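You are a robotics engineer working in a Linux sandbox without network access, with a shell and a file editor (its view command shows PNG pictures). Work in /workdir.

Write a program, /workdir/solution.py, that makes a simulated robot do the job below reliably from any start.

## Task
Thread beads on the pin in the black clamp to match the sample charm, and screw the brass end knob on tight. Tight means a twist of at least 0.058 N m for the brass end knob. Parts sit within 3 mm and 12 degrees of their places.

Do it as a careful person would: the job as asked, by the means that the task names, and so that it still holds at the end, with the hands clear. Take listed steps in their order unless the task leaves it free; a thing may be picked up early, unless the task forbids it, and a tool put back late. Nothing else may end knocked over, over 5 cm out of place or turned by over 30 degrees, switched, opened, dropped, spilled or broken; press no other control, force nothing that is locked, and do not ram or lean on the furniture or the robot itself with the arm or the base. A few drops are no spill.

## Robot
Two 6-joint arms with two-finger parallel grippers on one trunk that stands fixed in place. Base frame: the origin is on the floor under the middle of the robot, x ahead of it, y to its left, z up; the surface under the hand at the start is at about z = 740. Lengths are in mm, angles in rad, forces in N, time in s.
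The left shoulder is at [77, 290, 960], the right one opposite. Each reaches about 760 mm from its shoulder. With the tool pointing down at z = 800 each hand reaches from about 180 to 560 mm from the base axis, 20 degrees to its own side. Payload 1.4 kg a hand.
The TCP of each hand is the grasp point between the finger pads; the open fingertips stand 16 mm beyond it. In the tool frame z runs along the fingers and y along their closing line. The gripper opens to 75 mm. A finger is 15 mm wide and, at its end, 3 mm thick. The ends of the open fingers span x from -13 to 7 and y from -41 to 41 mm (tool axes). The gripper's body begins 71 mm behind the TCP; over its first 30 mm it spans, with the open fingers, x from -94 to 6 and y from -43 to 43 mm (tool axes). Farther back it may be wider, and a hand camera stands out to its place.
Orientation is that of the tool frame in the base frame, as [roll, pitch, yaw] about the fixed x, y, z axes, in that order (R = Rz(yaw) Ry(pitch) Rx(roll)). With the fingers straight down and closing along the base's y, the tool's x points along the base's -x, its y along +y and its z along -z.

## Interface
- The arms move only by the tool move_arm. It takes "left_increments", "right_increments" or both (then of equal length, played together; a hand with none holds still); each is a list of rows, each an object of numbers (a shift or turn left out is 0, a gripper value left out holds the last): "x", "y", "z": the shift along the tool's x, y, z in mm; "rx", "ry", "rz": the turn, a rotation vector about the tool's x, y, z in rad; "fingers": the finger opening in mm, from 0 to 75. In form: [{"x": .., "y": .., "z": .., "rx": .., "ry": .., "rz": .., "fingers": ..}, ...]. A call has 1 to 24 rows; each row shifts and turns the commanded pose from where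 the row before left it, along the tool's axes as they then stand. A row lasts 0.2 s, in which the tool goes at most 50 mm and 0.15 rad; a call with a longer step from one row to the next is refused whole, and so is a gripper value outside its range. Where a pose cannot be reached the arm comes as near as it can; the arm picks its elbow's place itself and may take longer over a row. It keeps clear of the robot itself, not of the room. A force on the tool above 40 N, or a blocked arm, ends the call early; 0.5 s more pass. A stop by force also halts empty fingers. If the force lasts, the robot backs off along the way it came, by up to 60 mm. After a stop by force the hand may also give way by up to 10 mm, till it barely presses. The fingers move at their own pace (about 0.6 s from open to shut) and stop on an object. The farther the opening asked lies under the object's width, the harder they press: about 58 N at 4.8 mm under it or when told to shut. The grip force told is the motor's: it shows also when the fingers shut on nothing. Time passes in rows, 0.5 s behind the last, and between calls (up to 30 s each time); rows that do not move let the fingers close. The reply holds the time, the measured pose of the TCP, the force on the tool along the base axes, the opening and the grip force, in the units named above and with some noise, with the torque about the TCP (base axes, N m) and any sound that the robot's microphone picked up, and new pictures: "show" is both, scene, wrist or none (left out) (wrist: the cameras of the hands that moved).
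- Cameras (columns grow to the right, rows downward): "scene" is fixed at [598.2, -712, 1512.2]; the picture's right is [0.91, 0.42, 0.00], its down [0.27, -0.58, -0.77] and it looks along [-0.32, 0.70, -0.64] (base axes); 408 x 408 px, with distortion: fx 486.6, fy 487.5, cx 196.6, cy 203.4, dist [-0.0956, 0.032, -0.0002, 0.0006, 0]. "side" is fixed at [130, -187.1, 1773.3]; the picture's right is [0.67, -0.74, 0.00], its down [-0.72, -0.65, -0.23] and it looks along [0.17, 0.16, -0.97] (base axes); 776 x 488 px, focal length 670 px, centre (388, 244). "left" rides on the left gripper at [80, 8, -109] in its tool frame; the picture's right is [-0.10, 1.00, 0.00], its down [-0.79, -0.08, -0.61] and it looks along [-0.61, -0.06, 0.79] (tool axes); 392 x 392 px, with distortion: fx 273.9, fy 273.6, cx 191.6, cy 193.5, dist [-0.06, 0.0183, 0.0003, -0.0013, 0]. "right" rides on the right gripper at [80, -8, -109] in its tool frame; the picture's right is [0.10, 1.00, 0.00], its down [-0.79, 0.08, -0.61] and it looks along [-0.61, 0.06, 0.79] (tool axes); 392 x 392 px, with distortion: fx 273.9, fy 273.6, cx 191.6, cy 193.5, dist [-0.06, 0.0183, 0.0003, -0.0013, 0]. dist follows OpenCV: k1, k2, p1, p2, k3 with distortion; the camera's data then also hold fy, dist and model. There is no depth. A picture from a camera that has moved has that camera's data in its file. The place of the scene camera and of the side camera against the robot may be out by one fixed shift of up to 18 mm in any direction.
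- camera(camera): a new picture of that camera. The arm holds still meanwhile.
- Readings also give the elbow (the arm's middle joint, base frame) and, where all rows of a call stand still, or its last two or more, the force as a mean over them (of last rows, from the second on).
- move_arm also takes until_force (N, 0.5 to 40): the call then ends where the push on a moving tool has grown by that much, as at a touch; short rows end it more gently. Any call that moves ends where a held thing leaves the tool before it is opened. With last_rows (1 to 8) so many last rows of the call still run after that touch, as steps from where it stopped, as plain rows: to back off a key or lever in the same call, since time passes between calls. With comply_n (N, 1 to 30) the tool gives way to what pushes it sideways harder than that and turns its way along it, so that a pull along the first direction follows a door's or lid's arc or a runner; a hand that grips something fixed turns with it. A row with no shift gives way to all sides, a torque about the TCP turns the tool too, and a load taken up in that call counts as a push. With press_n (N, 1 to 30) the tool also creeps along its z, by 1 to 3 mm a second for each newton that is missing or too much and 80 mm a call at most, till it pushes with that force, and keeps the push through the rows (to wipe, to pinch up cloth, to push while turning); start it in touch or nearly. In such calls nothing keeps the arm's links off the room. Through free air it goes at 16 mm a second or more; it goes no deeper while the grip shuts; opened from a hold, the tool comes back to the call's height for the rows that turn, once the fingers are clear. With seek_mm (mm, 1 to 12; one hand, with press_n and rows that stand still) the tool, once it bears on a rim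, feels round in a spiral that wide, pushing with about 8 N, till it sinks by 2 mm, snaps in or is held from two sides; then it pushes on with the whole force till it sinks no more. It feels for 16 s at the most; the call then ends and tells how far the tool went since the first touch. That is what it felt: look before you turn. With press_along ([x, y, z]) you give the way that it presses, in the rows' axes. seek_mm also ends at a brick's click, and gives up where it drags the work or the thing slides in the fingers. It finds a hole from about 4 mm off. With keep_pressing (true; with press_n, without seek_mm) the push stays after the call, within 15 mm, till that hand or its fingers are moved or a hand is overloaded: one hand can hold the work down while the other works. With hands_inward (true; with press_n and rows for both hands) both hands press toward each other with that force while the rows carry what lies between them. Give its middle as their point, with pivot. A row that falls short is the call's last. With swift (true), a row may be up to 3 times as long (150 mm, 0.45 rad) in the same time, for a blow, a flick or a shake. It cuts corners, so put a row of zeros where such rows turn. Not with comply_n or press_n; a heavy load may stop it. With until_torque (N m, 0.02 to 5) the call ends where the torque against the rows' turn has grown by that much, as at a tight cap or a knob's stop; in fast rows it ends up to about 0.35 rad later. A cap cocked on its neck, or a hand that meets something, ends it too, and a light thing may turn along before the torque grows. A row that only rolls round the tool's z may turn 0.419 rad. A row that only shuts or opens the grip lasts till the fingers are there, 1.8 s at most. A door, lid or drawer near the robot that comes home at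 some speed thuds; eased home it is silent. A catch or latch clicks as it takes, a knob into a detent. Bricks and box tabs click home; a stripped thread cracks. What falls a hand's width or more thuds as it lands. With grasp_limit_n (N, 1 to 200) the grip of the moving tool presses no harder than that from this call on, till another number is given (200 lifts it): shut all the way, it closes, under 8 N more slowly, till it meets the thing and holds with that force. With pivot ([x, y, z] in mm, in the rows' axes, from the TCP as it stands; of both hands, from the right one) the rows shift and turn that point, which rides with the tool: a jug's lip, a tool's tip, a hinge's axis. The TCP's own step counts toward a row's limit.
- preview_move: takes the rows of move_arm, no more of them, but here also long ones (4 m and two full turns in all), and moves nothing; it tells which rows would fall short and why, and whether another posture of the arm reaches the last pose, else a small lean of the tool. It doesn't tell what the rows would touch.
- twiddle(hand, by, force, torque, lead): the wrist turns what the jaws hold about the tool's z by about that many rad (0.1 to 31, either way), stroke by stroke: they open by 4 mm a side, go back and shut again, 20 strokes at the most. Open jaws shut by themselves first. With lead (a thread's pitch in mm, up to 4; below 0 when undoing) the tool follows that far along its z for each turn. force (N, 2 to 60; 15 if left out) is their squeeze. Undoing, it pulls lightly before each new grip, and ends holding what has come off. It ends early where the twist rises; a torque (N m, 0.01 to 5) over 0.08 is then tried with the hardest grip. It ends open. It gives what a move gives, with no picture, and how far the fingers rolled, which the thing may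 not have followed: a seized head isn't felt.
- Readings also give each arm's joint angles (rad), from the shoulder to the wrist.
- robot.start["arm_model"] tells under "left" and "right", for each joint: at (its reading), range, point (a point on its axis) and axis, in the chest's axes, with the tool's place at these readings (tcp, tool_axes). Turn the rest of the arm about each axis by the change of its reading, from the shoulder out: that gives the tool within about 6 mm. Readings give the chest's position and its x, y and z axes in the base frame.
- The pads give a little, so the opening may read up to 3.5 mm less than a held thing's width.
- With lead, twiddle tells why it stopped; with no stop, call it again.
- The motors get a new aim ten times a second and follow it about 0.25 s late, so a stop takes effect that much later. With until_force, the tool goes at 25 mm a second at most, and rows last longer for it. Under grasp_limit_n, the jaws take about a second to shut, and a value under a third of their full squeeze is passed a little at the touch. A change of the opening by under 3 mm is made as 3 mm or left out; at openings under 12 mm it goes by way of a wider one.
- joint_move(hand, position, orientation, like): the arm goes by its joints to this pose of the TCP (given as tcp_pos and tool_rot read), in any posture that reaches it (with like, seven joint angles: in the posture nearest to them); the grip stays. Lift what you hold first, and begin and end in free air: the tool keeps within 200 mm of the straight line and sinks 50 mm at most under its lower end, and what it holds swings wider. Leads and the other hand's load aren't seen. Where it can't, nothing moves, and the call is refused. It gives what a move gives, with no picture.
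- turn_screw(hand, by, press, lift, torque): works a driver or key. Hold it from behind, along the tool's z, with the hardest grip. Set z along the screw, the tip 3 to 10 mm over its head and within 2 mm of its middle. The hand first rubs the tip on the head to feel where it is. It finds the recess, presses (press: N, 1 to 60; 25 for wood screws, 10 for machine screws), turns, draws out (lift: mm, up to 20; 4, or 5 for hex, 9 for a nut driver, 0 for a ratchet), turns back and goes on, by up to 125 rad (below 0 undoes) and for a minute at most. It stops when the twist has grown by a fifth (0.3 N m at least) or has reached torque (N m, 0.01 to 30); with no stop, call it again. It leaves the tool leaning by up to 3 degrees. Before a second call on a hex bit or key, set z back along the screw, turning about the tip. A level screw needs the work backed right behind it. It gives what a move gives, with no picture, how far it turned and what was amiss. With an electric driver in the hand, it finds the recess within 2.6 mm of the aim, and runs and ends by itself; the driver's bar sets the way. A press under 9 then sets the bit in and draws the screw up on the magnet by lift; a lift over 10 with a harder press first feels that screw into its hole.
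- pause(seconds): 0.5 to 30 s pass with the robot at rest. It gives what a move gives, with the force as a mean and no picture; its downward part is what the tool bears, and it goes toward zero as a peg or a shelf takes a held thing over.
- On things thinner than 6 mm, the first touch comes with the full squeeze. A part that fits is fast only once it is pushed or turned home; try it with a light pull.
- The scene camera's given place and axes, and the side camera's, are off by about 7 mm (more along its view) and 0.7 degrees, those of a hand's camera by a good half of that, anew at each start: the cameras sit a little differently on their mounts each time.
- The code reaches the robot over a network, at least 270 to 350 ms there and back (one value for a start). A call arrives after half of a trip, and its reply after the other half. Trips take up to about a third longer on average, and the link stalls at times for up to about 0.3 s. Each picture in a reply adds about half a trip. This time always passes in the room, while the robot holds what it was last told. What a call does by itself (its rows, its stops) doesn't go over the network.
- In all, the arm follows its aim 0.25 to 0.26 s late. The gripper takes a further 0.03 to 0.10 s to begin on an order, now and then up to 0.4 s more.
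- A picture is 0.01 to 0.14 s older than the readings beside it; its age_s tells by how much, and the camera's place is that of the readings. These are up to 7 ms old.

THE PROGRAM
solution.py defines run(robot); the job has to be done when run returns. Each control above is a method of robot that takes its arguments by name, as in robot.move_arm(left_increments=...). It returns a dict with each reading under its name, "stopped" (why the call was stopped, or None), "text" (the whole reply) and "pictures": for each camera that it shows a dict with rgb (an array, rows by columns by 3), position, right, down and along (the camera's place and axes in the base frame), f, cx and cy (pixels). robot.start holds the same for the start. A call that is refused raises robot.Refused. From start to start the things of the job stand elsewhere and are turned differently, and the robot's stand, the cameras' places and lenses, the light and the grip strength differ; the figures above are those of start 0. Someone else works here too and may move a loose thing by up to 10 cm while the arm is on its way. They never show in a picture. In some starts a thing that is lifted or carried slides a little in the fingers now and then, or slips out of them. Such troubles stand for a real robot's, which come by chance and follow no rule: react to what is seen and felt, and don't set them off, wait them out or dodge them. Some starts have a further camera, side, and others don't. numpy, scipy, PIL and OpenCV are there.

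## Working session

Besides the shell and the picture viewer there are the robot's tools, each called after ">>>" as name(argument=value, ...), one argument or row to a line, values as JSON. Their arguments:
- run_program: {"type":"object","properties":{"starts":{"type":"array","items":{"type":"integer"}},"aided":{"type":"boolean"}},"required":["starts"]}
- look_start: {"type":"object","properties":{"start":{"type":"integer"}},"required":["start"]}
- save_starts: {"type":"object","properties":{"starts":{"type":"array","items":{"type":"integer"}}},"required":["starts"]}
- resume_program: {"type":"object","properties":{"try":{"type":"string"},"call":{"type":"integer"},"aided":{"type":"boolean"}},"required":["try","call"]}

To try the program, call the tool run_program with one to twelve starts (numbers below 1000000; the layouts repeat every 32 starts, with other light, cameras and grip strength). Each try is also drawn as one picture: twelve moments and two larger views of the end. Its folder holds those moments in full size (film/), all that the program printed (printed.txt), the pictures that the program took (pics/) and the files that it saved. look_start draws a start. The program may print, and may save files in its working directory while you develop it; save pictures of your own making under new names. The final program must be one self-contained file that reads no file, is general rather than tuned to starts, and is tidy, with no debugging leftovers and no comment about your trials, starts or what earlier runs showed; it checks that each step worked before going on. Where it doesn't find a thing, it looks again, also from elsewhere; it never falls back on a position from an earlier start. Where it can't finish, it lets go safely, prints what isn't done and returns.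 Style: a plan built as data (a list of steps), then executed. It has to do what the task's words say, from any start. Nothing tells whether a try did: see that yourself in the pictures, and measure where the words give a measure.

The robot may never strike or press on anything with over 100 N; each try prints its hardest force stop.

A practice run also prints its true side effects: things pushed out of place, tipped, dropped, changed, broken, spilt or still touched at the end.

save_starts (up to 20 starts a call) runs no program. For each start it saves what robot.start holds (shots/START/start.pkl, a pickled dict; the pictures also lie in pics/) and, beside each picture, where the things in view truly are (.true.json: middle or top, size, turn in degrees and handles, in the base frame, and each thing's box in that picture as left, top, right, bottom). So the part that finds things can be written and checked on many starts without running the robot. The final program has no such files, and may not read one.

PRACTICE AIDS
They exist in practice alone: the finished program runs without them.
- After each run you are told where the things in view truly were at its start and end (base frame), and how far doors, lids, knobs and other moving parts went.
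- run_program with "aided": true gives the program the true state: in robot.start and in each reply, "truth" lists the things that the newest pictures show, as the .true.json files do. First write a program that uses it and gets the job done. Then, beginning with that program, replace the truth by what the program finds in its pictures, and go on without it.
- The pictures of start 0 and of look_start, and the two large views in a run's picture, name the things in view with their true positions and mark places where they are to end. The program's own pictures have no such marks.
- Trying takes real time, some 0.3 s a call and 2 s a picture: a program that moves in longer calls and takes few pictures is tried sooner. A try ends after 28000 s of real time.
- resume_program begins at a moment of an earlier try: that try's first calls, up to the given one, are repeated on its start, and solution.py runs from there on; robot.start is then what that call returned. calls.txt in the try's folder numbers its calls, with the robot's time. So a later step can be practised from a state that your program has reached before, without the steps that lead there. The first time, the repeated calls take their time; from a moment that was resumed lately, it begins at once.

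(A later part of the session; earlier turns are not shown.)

View /workdir/dev/m1.png

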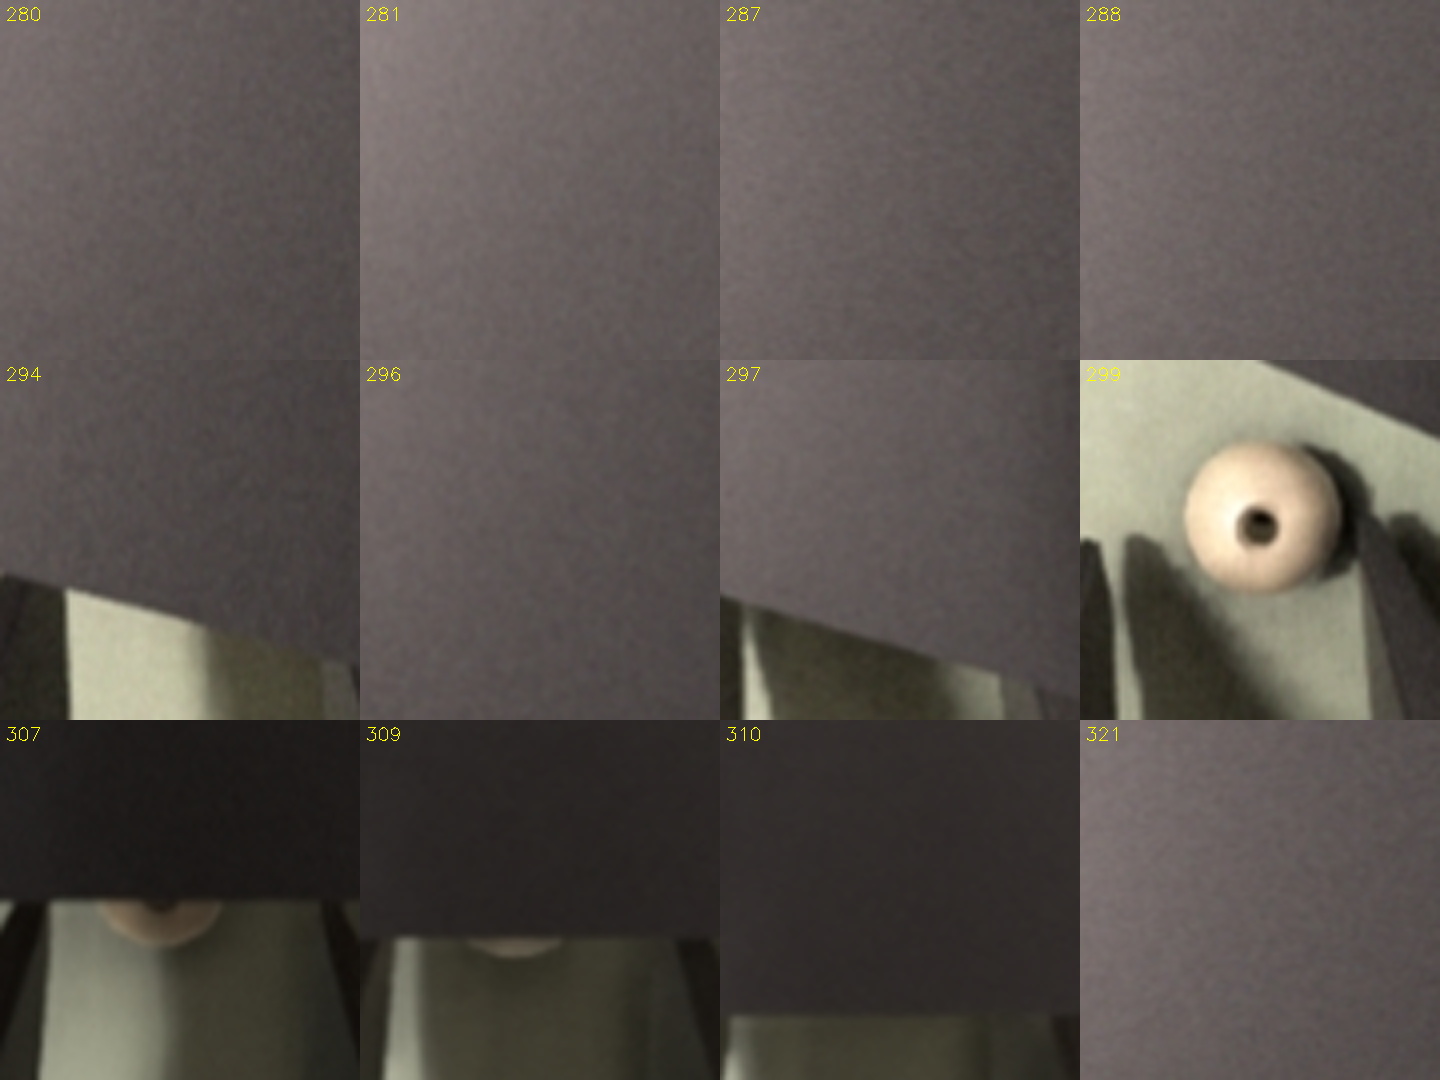

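View /workdir/dev/m.png

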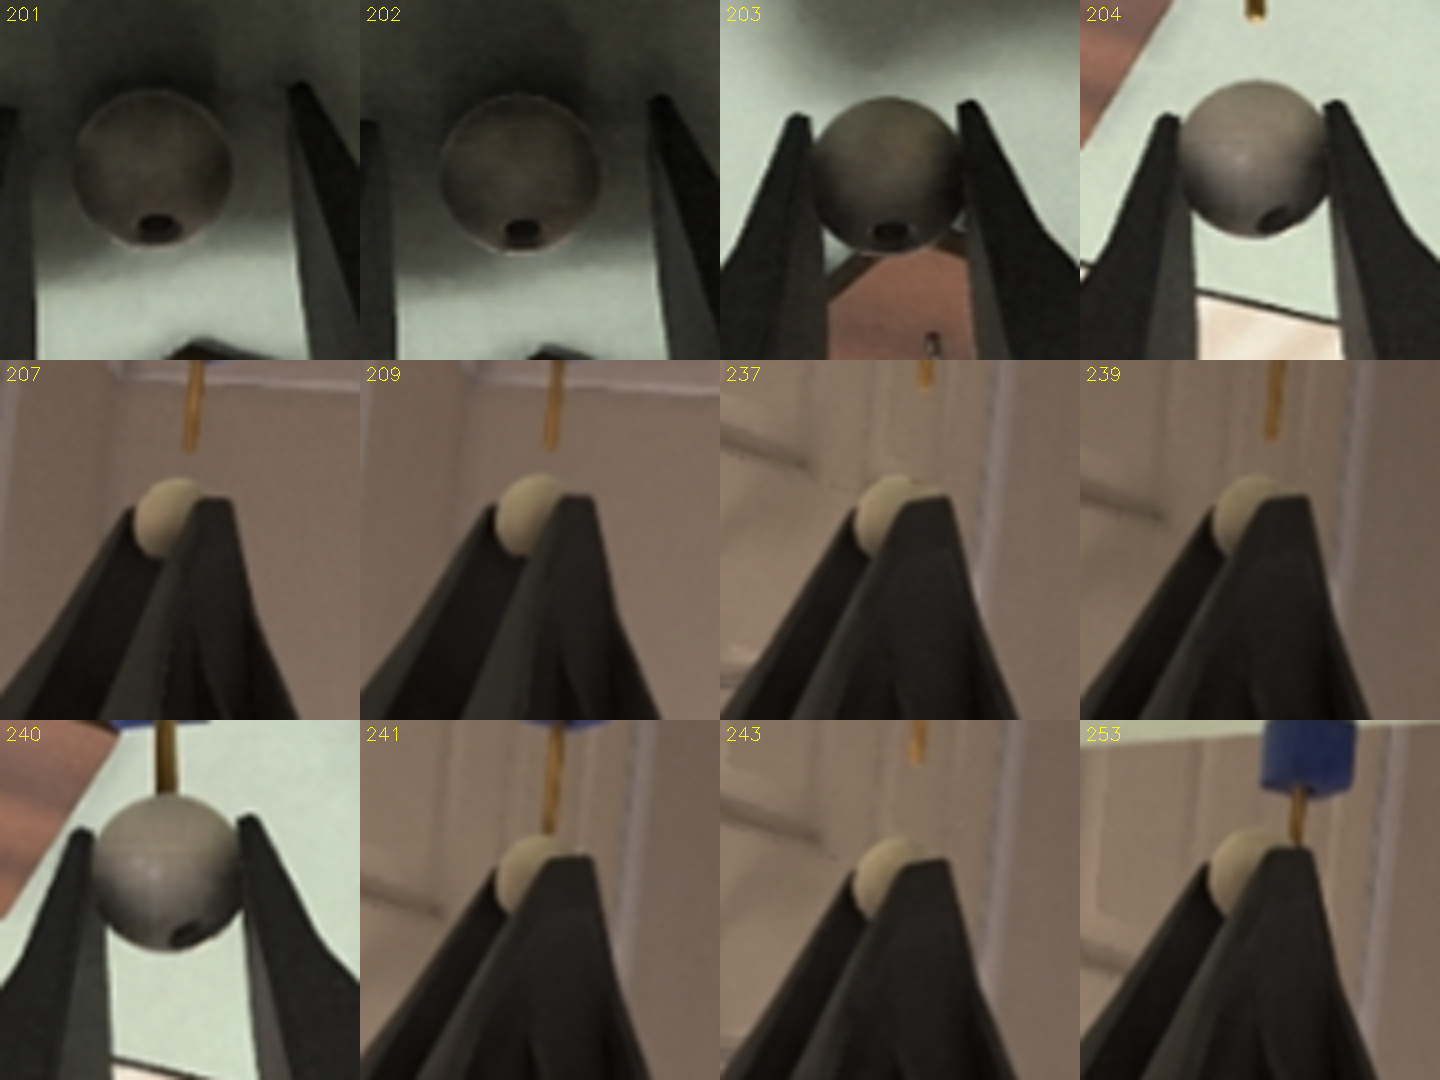

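```bash
cd /workdir; wc -l src/*.py; cat src/a_head.py src/b_geom.py src/c_arm.py
```

```text
    29 src/a_head.py
   149 src/b_geom.py
   215 src/c_arm.py
   288 src/d_view.py
   285 src/e_world.py
   352 src/f_fit.py
   198 src/g_plan.py
   259 src/h_hand.py
   363 src/k_job.py
  2138 total
"""Thread beads on the clamped pin to match the sample charm and screw the end knob on tight.

Lengths are in mm, angles in rad, forces in N. Poses are true poses in the base frame:
each arm's readings are corrected by errors that it learns from its own camera.
"""
import itertools
from collections.abc import Callable
from contextlib import suppress
from copy import copy
from dataclasses import dataclass, field, replace
from functools import cached_property, lru_cache

import cv2
import numpy as np
from scipy.ndimage import map_coordinates
from scipy.optimize import least_squares
from scipy.spatial import ConvexHull
from scipy.spatial.transform import Rotation

deg = np.radians
UP = np.array([0.0, 0.0, 1.0])


class Trouble(Exception):
    """A step could not be done, or its check failed."""


class Missing(Trouble):
    """A part is not where it was seen."""
# ---------------------------------------------------------------- the things of the job

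TABLE = 740.0
BOARD = TABLE + 8           # top of a bead board
COLLAR = TABLE + 41.5       # where the first bead rests on the pin
PIN_TIP = TABLE + 160
SAMPLE_TOP = TABLE + 171
HOLE = 2.25                 # radius of a bead's hole
WORK_AREA = np.array([[130.0, -420.0], [740.0, 420.0]])


def ball(radius, low, high):
    heights = radius * np.sin(np.linspace(np.arcsin(low / radius), np.arcsin(high / radius), 13))
    return np.column_stack([np.sqrt(radius ** 2 - heights ** 2), heights])


@dataclass(frozen=True, eq=False)
class Shape:
    name: str
    width: float
    below: float                # from the middle down to the foot
    above: float
    profile: np.ndarray = None  # radius and height of a turned shape; None for the cube

    def reach(self, cosines):
        """How far a turned shape reaches from its middle in directions with these cosines to its axis."""
        known = np.sin(deg(np.arange(-90, 91, 2)))
        return np.interp(cosines, known, (np.column_stack([np.sqrt(1 - known ** 2), known]) @ self.profile.T).max(1))

    @cached_property
    def corners(self):
        """Points whose hull is the upright shape."""
        if self.profile is None:
            signs = np.array(list(itertools.product((-1, 1), repeat=3)))
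            return np.vstack([signs * (self.below - 1 + 0.9 * np.eye(3)[k]) for k in range(3)])
        return np.array([(r * np.cos(a), r * np.sin(a), z)
                         for r, z in self.profile for a in deg(np.arange(0, 360, 12))])


ROUND = Shape("round", 21, 9.5, 9.5, ball(10.35, -9.5, 9.5))
CUBE = Shape("cube", 16, 8, 8)
BARREL = Shape("barrel", 15, 11, 11, np.array([(7.2 - 2.3 * z * z, 10.8 * z) for z in np.linspace(-1, 1, 7)]))
KNOB = Shape("knob", 17, 8.3, 8.5, np.array([(3.6, -8.35), (5.5, -7.4), (7, -5.9), (8.2, -4), (8.6, -2.1), (8.6, 2.2),
                                             (8.2, 4), (7, 5.8), (5.2, 7.3), (3, 8.25), (0, 8.45)]))
BEAD_SHAPES = (ROUND, CUBE, BARREL)


# ---------------------------------------------------------------- the arms' geometry

SIDES = {"left": 1.0, "right": -1.0}
LINKS = (((0, 0, 0), 2), ((20, 0, 0), 1), ((0, 0, 264), 1), ((245, 0, 60), 1),
         ((0, 0, -74), 0), ((0, 0, 0), 2))     # offset to each joint, and its axis
WRIST_TO_TCP = np.array([44.0, 0.0, 166.3])
FINGERS_DOWN = np.diag([-1.0, 1.0, -1.0])
LOWEST = np.array([-2.583, -1.536, -1.03, -3.107, -1.536, -2.059])
HIGHEST = np.array([2.583, 2.059, 1.483, -0.035, 1.536, 2.059])
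BEAM_FRONT, BEAM_TOP = 160.0, 852.0             # the platform that carries the arms


def unit(vectors):
    return vectors / np.linalg.norm(vectors, axis=-1, keepdims=True)


def wrap(angle, period=2 * np.pi):
    return (angle + period / 2) % period - period / 2


def turn(axis, angle):
    """Rotation matrices about the x, y or z axis (0, 1, 2)."""
    matrix = np.zeros(np.shape(angle) + (3, 3))
    i, j = (axis + 1) % 3, (axis + 2) % 3
    matrix[..., axis, axis] = 1
    matrix[..., i, i] = matrix[..., j, j] = np.cos(angle)
    matrix[..., j, i] = np.sin(angle)
    matrix[..., i, j] = -np.sin(angle)
    return matrix


def aim(yaw, pitch):
    """Tool axes with a level closing line, the fingers leaning by pitch toward yaw."""
    return turn(2, yaw) @ turn(1, -np.asarray(pitch)) @ FINGERS_DOWN


def shoulder(side):
    return np.array([60.0, 300.0 * side, 960.0])


def chain(side, joints):
    """The places of the first five joints and of the motor that juts from the wrist, and the TCP's place and axes."""
    place, axes, places = shoulder(side), np.eye(3), []
    for (offset, axis), angle in zip(LINKS, np.moveaxis(joints, -1, 0)):
        place = place + axes @ np.array(offset, float)
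        places.append(place + (len(places) == 5) * 57 * axes[..., 0])
        axes = axes @ turn(axis, angle)
    axes = axes @ FINGERS_DOWN
    return places, place + axes @ WRIST_TO_TCP, axes


def forward(side, joints):
    return chain(side, joints)[1:]


def inverse(side, place, axes):
    """Joint angles for TCP poses; NaN where a pose is too far."""
    wrist = place - axes @ WRIST_TO_TCP - shoulder(side)
    swing = np.arctan2(wrist[..., 1], wrist[..., 0])
    rest = turn(2, -swing) @ axes @ FINGERS_DOWN
    nod = np.arctan2(rest[..., 0, 2], rest[..., 2, 2])
    out = np.hypot(wrist[..., 0], wrist[..., 1]) - 20 + 74 * np.sin(nod)
    up = wrist[..., 2] + 74 * np.cos(nod)
    upper, lower = 264.0, np.hypot(245, 60)
    cosine = (out ** 2 + up ** 2 - upper ** 2 - lower ** 2) / (2 * upper * lower)
    bend = np.arccos(np.where(np.abs(cosine) <= 1, cosine, np.nan))
    lean = np.arctan2(out, up) - np.arctan2(lower * np.sin(bend), upper + lower * np.cos(bend))
    elbow = bend - np.arctan2(245, 60)
    return np.stack([swing, lean, elbow, nod - lean - elbow,
                     -np.arcsin(np.clip(rest[..., 1, 2], -1, 1)),
                     np.arctan2(rest[..., 1, 0], rest[..., 1, 1])], -1)


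def sag(joints):
    """How much farther than their motors the arm's weight turns the links."""
    lean, elbow, nod, tilt = np.moveaxis(joints[..., 1:5], -1, 0)
    out = 0.264 * np.sin(lean) + 0.252 * np.cos(lean + elbow - 0.24) - 0.37
    none = np.zeros_like(out)
    return deg(np.stack([none, 1.82 * out, none + 0.3, -0.86 * np.sin(lean + elbow + nod), -0.57 * np.sin(tilt), none], -1))


def joint_room(joints):
    """The least angle left to a joint's limit; below zero where out of reach."""
    return np.nan_to_num(np.minimum(joints - LOWEST, HIGHEST - joints).min(-1), nan=-1.0)


def box(xs, ys, zs):
    return np.array(list(itertools.product(xs, ys, zs)), float)


@lru_cache(None)
def hand_pieces(opening):
    """The hand as convex pieces, each given by its corners in tool axes; the fingers first."""
    tip = [(7, 3, 16), (-6, 3, 16), (7, 14, -30), (-55, 20, -30)]
    root = [(7, 14, -30), (-55, 20, -30), (7, 33, -60), (-96, 33, -50), (7, 33, -71), (-96, 33, -71)]
    fingers = [np.array([(x, side * (opening / 2 + y), z) for x, thick, z in piece for y in (0, thick)])
               for piece in (tip, root) for side in (-1, 1)]
    return fingers + [box((-94, 7), (-45, 45), (-101, -58)),       # rails
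                      box((-78, -10), (-33, 33), (-195, -101)),    # motor and wrist
                      box((-10, 102), (-22, 22), (-140, -102))]    # camera on its stick


# ---------------------------------------------------------------- moving an arm

FRICTION = deg([0.33, 1.05, 1.05, 0.8, 0.8, 0.75])   # by this much a moving joint trails its aim
JERK = deg([0.08, 0.2, 0.5, 0.2, 0.2, 0.2])          # scatter of a joint's smallest steps
PLAY = deg([0.14, 0.05, 0.04, 0.03, 0.15, 0.10])     # slack between motor and link
PUSH = deg(2.4)                                       # a shoulder this far behind its aim is bearing on something
WIDE = 75.0


class Arm:
    """One arm, driven in joint space, with its friction fed forward."""

    def __init__(self, robot, name):
        self.robot, self.name, self.side = robot, name, SIDES[name]
        self.errors = np.zeros(15)   # joint offsets, base shift, camera turn, camera shift
        self.table_tint = None
        self.opening = WIDE
        self.play = np.zeros(6)
        self.joints = self.command = self.read_joints(robot.start)
        self.reply = robot.start
        (place, axes), picture = forward(self.side, self.joints), robot.start["pictures"][name]
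        self.camera_place, self.camera_axes = (picture["position"] - place) @ axes, axes.T @ picture_axes(picture)

    def read_joints(self, reply):
        axes = Rotation.from_euler("xyz", reply[f"{self.name}_tool_rot"]).as_matrix()
        return inverse(self.side, np.array(reply[f"{self.name}_tcp_pos"], float), axes)

    def reading(self, key):
        return self.reply[f"{self.name}_{key}"]

    def pose(self, joints=None):
        """The true TCP pose at these joint readings, or now."""
        joints = self.joints + self.play if joints is None else joints
        place, axes = forward(self.side, joints + sag(joints) + self.errors[:6])
        return place + self.errors[6:9], axes

    def point(self, held, joints=None):
        """Where a point given in tool axes truly is."""
        place, axes = self.pose(joints)
        return place + axes @ held

    def solve(self, point, axes, held=np.zeros(3)):
        """Joint readings that bring the tool point held to point."""
        joints = inverse(self.side, point - axes @ held - self.errors[6:9], axes) - self.errors[:6]
        return joints - sag(joints)

    def mount(self):
        """The camera's true place and axes in the tool frame."""
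        twist = Rotation.from_rotvec(self.errors[9:12] - deg([0.4, 0, 0])).as_matrix()
        return self.camera_place + self.errors[12:], self.camera_axes @ twist

    def camera(self, joints=None):
        place, axes = self.pose(joints)
        offset, twist = self.mount()
        return place + axes @ offset, axes @ twist

    def call(self, control, **arguments):
        try:
            return getattr(self.robot, control)(**arguments)
        except self.robot.Refused as refusal:
            raise Trouble(f"the {self.name} arm refused: {refusal}") from refusal

    def take(self, reply, via=None):
        """Note a reply's readings; via is a waypoint passed shortly before the end."""
        joints = self.read_joints(reply)
        for before, after in itertools.pairwise([self.joints, joints] if via is None else [self.joints, via, joints]):
            moved = np.sign(after - before) * np.maximum(np.abs(after - before) - deg(0.1), 0)
            self.play = np.clip(self.play - moved, -PLAY, PLAY)
        self.joints, self.reply = joints, reply

    def jump(self, joints):
        """Go by the robot's own joint move. That also fixes its aim, from which our reckoning drifts over many rows."""
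        place, axes = forward(self.side, joints)
        self.take(self.call("joint_move", hand=self.name, position=place.tolist(),
                            orientation=Rotation.from_matrix(axes).as_euler("xyz").tolist()))
        self.command = np.array(joints)

    def halt(self):
        """Make the aim the pose that the arm has got to."""
        self.take(self.call("pause", seconds=0.5))
        self.jump(self.joints)

    def rows(self, waypoints, step):
        """The rows that lead the aim through joint waypoints, at most step mm each."""
        rows = []
        for goal in waypoints:
            goal = np.clip(goal, LOWEST + 0.005, HIGHEST - 0.005)
            places, axes = forward(self.side, np.linspace(self.command, goal, 9))
            far = np.linalg.norm(np.diff(places, axis=0), axis=1).max() / step
            turned = Rotation.from_matrix(axes[:-1].swapaxes(1, 2) @ axes[1:]).magnitude().max() / 0.13
            count = max(1, int(np.ceil(8 * max(far, turned))))
            places, axes = forward(self.side, np.linspace(self.command, goal, count + 1))
            for i in range(count):
                shift = (places[i + 1] - places[i]) @ axes[i]
                twist = Rotation.from_matrix(axes[i].T @ axes[i + 1]).as_rotvec()
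                rows.append(dict(zip(("x", "y", "z", "rx", "ry", "rz"), [*shift.tolist(), *twist.tolist()])))
            self.command = goal
        return rows

    def send(self, rows, via=None, **options):
        for first in range(0, len(rows), 24):
            reply = self.call("move_arm", **{f"{self.name}_increments": rows[first:first + 24]}, **options)
            if reply["stopped"] or first + 24 >= len(rows):
                self.take(reply, via)
            if reply["stopped"]:
                self.jump(self.joints)
                raise Trouble(f"the {self.name} arm was stopped: {reply['stopped']}")
        if np.abs(self.command - self.joints).max() > deg(7):
            self.jump(self.joints)
            raise Trouble(f"the {self.name} arm did not get where it was sent")

    def follow(self, path, step=35.0, bias=0.0, lead=FRICTION, **options):
        """Run along joint waypoints, each joint led by its friction while it moves."""
        path = np.vstack([self.joints, path])
        aims = []
        for start, goal in itertools.pairwise(path):
            ahead = lead * np.clip((goal - start) / deg(0.25), -1, 1) + bias
            aims.append(goal + ahead)
        rows = self.rows(aims, step) + [{}, {}]
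        self.send(rows, via=path[-2] if len(path) > 3 else None, **options)

    def line(self, point, axes, held=np.zeros(3), step=20.0):
        """Carry the tool point held to point along a straight line."""
        start = self.point(held)
        count = int(np.linalg.norm(point - start) / step) + 1
        now = self.pose()[1]
        twist = Rotation.from_matrix(now.T @ axes).as_rotvec()
        shares = np.linspace(0, 1, count + 1)[1:, None]
        path = self.solve(start + shares * (point - start),
                          now @ Rotation.from_rotvec(shares * twist).as_matrix(), held)
        if joint_room(path).min() < 0:
            raise Trouble(f"the {self.name} arm cannot reach there")
        self.follow(path, step * 1.5)

    def slopes(self, held):
        """How the tool point held moves with each joint: 3 by 6, mm per rad."""
        return (self.point(held, self.joints + 1e-4 * np.eye(6)) - self.point(held, self.joints)).T / 1e-4

    def settle(self, point, held=np.zeros(3), within=(1.0, 1.0, 1.0), tries=8):
        """Creep up to point by as few joints as will do, for a joint that sticks does not stray.

        within is the error allowed along x, y and z, or a matrix that maps an error to its share of what is allowed.
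        """
        scale = np.diag(1 / np.array(within)) if np.ndim(within) == 1 else within
        last = np.zeros(6)
        for _ in range(tries):
            miss = scale @ (point - self.point(held))
            if np.linalg.norm(miss) < 1:
                return True
            step = fewest_joints(scale @ self.slopes(held), miss)
            way = np.sign(step)
            strain = np.where(way * last > 0, way * (self.command - self.joints), 0)
            goal = self.joints + step + way * np.clip(strain, 0.9 * FRICTION, 2.2 * FRICTION)
            self.send(self.rows(np.linspace(self.command, goal, 3)[1:], 20) + [{}, {}])
            last = way
        return np.linalg.norm(scale @ (point - self.point(held))) < 1

    def sink(self, depth, held):
        """Lower the tool point held by the shoulder alone, which leaves the other joints stuck where they are.

        It pushes with a few newtons at most; returns whether it got all the way.
        """
        goal, lead = self.point(held)[2] - depth, FRICTION[1]
        for _ in range(5):
            joints = self.joints.copy()
            joints[1] += min((goal - self.point(held)[2]) / self.slopes(held)[2, 1] + lead, PUSH + deg(0.3))
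            self.send(self.rows([joints], 5) + [{}, {}])
            lead = (self.command - self.joints)[1]
            if self.point(held)[2] < goal + 1.2:
                return True
            if lead > PUSH:
                break
        return False

    def sinking_way(self, held):
        """How the tool point held shifts for each mm that it sinks."""
        way = self.slopes(held)[:, 1]
        return -way / way[2]

    def fingers(self, opening, force=None):
        """Take the strain off the joints, then open or shut the grip; returns the opening that it gets to."""
        with suppress(Trouble):
            self.jump(self.joints)
        options = {} if force is None else {"grasp_limit_n": force}
        self.send(self.rows([self.joints], 30) + [{"fingers": opening}], **options)
        self.opening = opening or self.reading("width")
        return self.reading("width")

    def look(self):
        """A picture from the hand's camera, whose place also tells the joint readings anew."""
        picture = self.robot.camera(camera=self.name)["pictures"][self.name]
        axes = picture_axes(picture) @ self.camera_axes.T
        self.joints = inverse(self.side, picture["position"] - axes @ self.camera_place, axes)
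        return View(self, picture)


def picture_axes(picture):
    return Rotation.from_matrix(np.column_stack([picture[key] for key in ("right", "down", "along")])).as_matrix()


def fewest_joints(slopes, miss):
    """The joint step that best makes up miss, given each moving joint's jerk."""
    best, least = None, np.inf
    for count in (1, 2, 3):
        for chosen in map(list, itertools.combinations(range(6), count)):
            part = slopes[:, chosen]
            angles = np.linalg.solve(part.T @ part + np.eye(count) / deg(2.5) ** 2, part.T @ miss)
            cost = (np.sum((miss - part @ angles) ** 2) + np.sum((part * JERK[chosen]) ** 2) * 0.5
                    + np.sum((angles / deg(2.5)) ** 2))
            if cost < least:
                best, least = np.zeros(6), cost
                best[chosen] = angles
    return best
```

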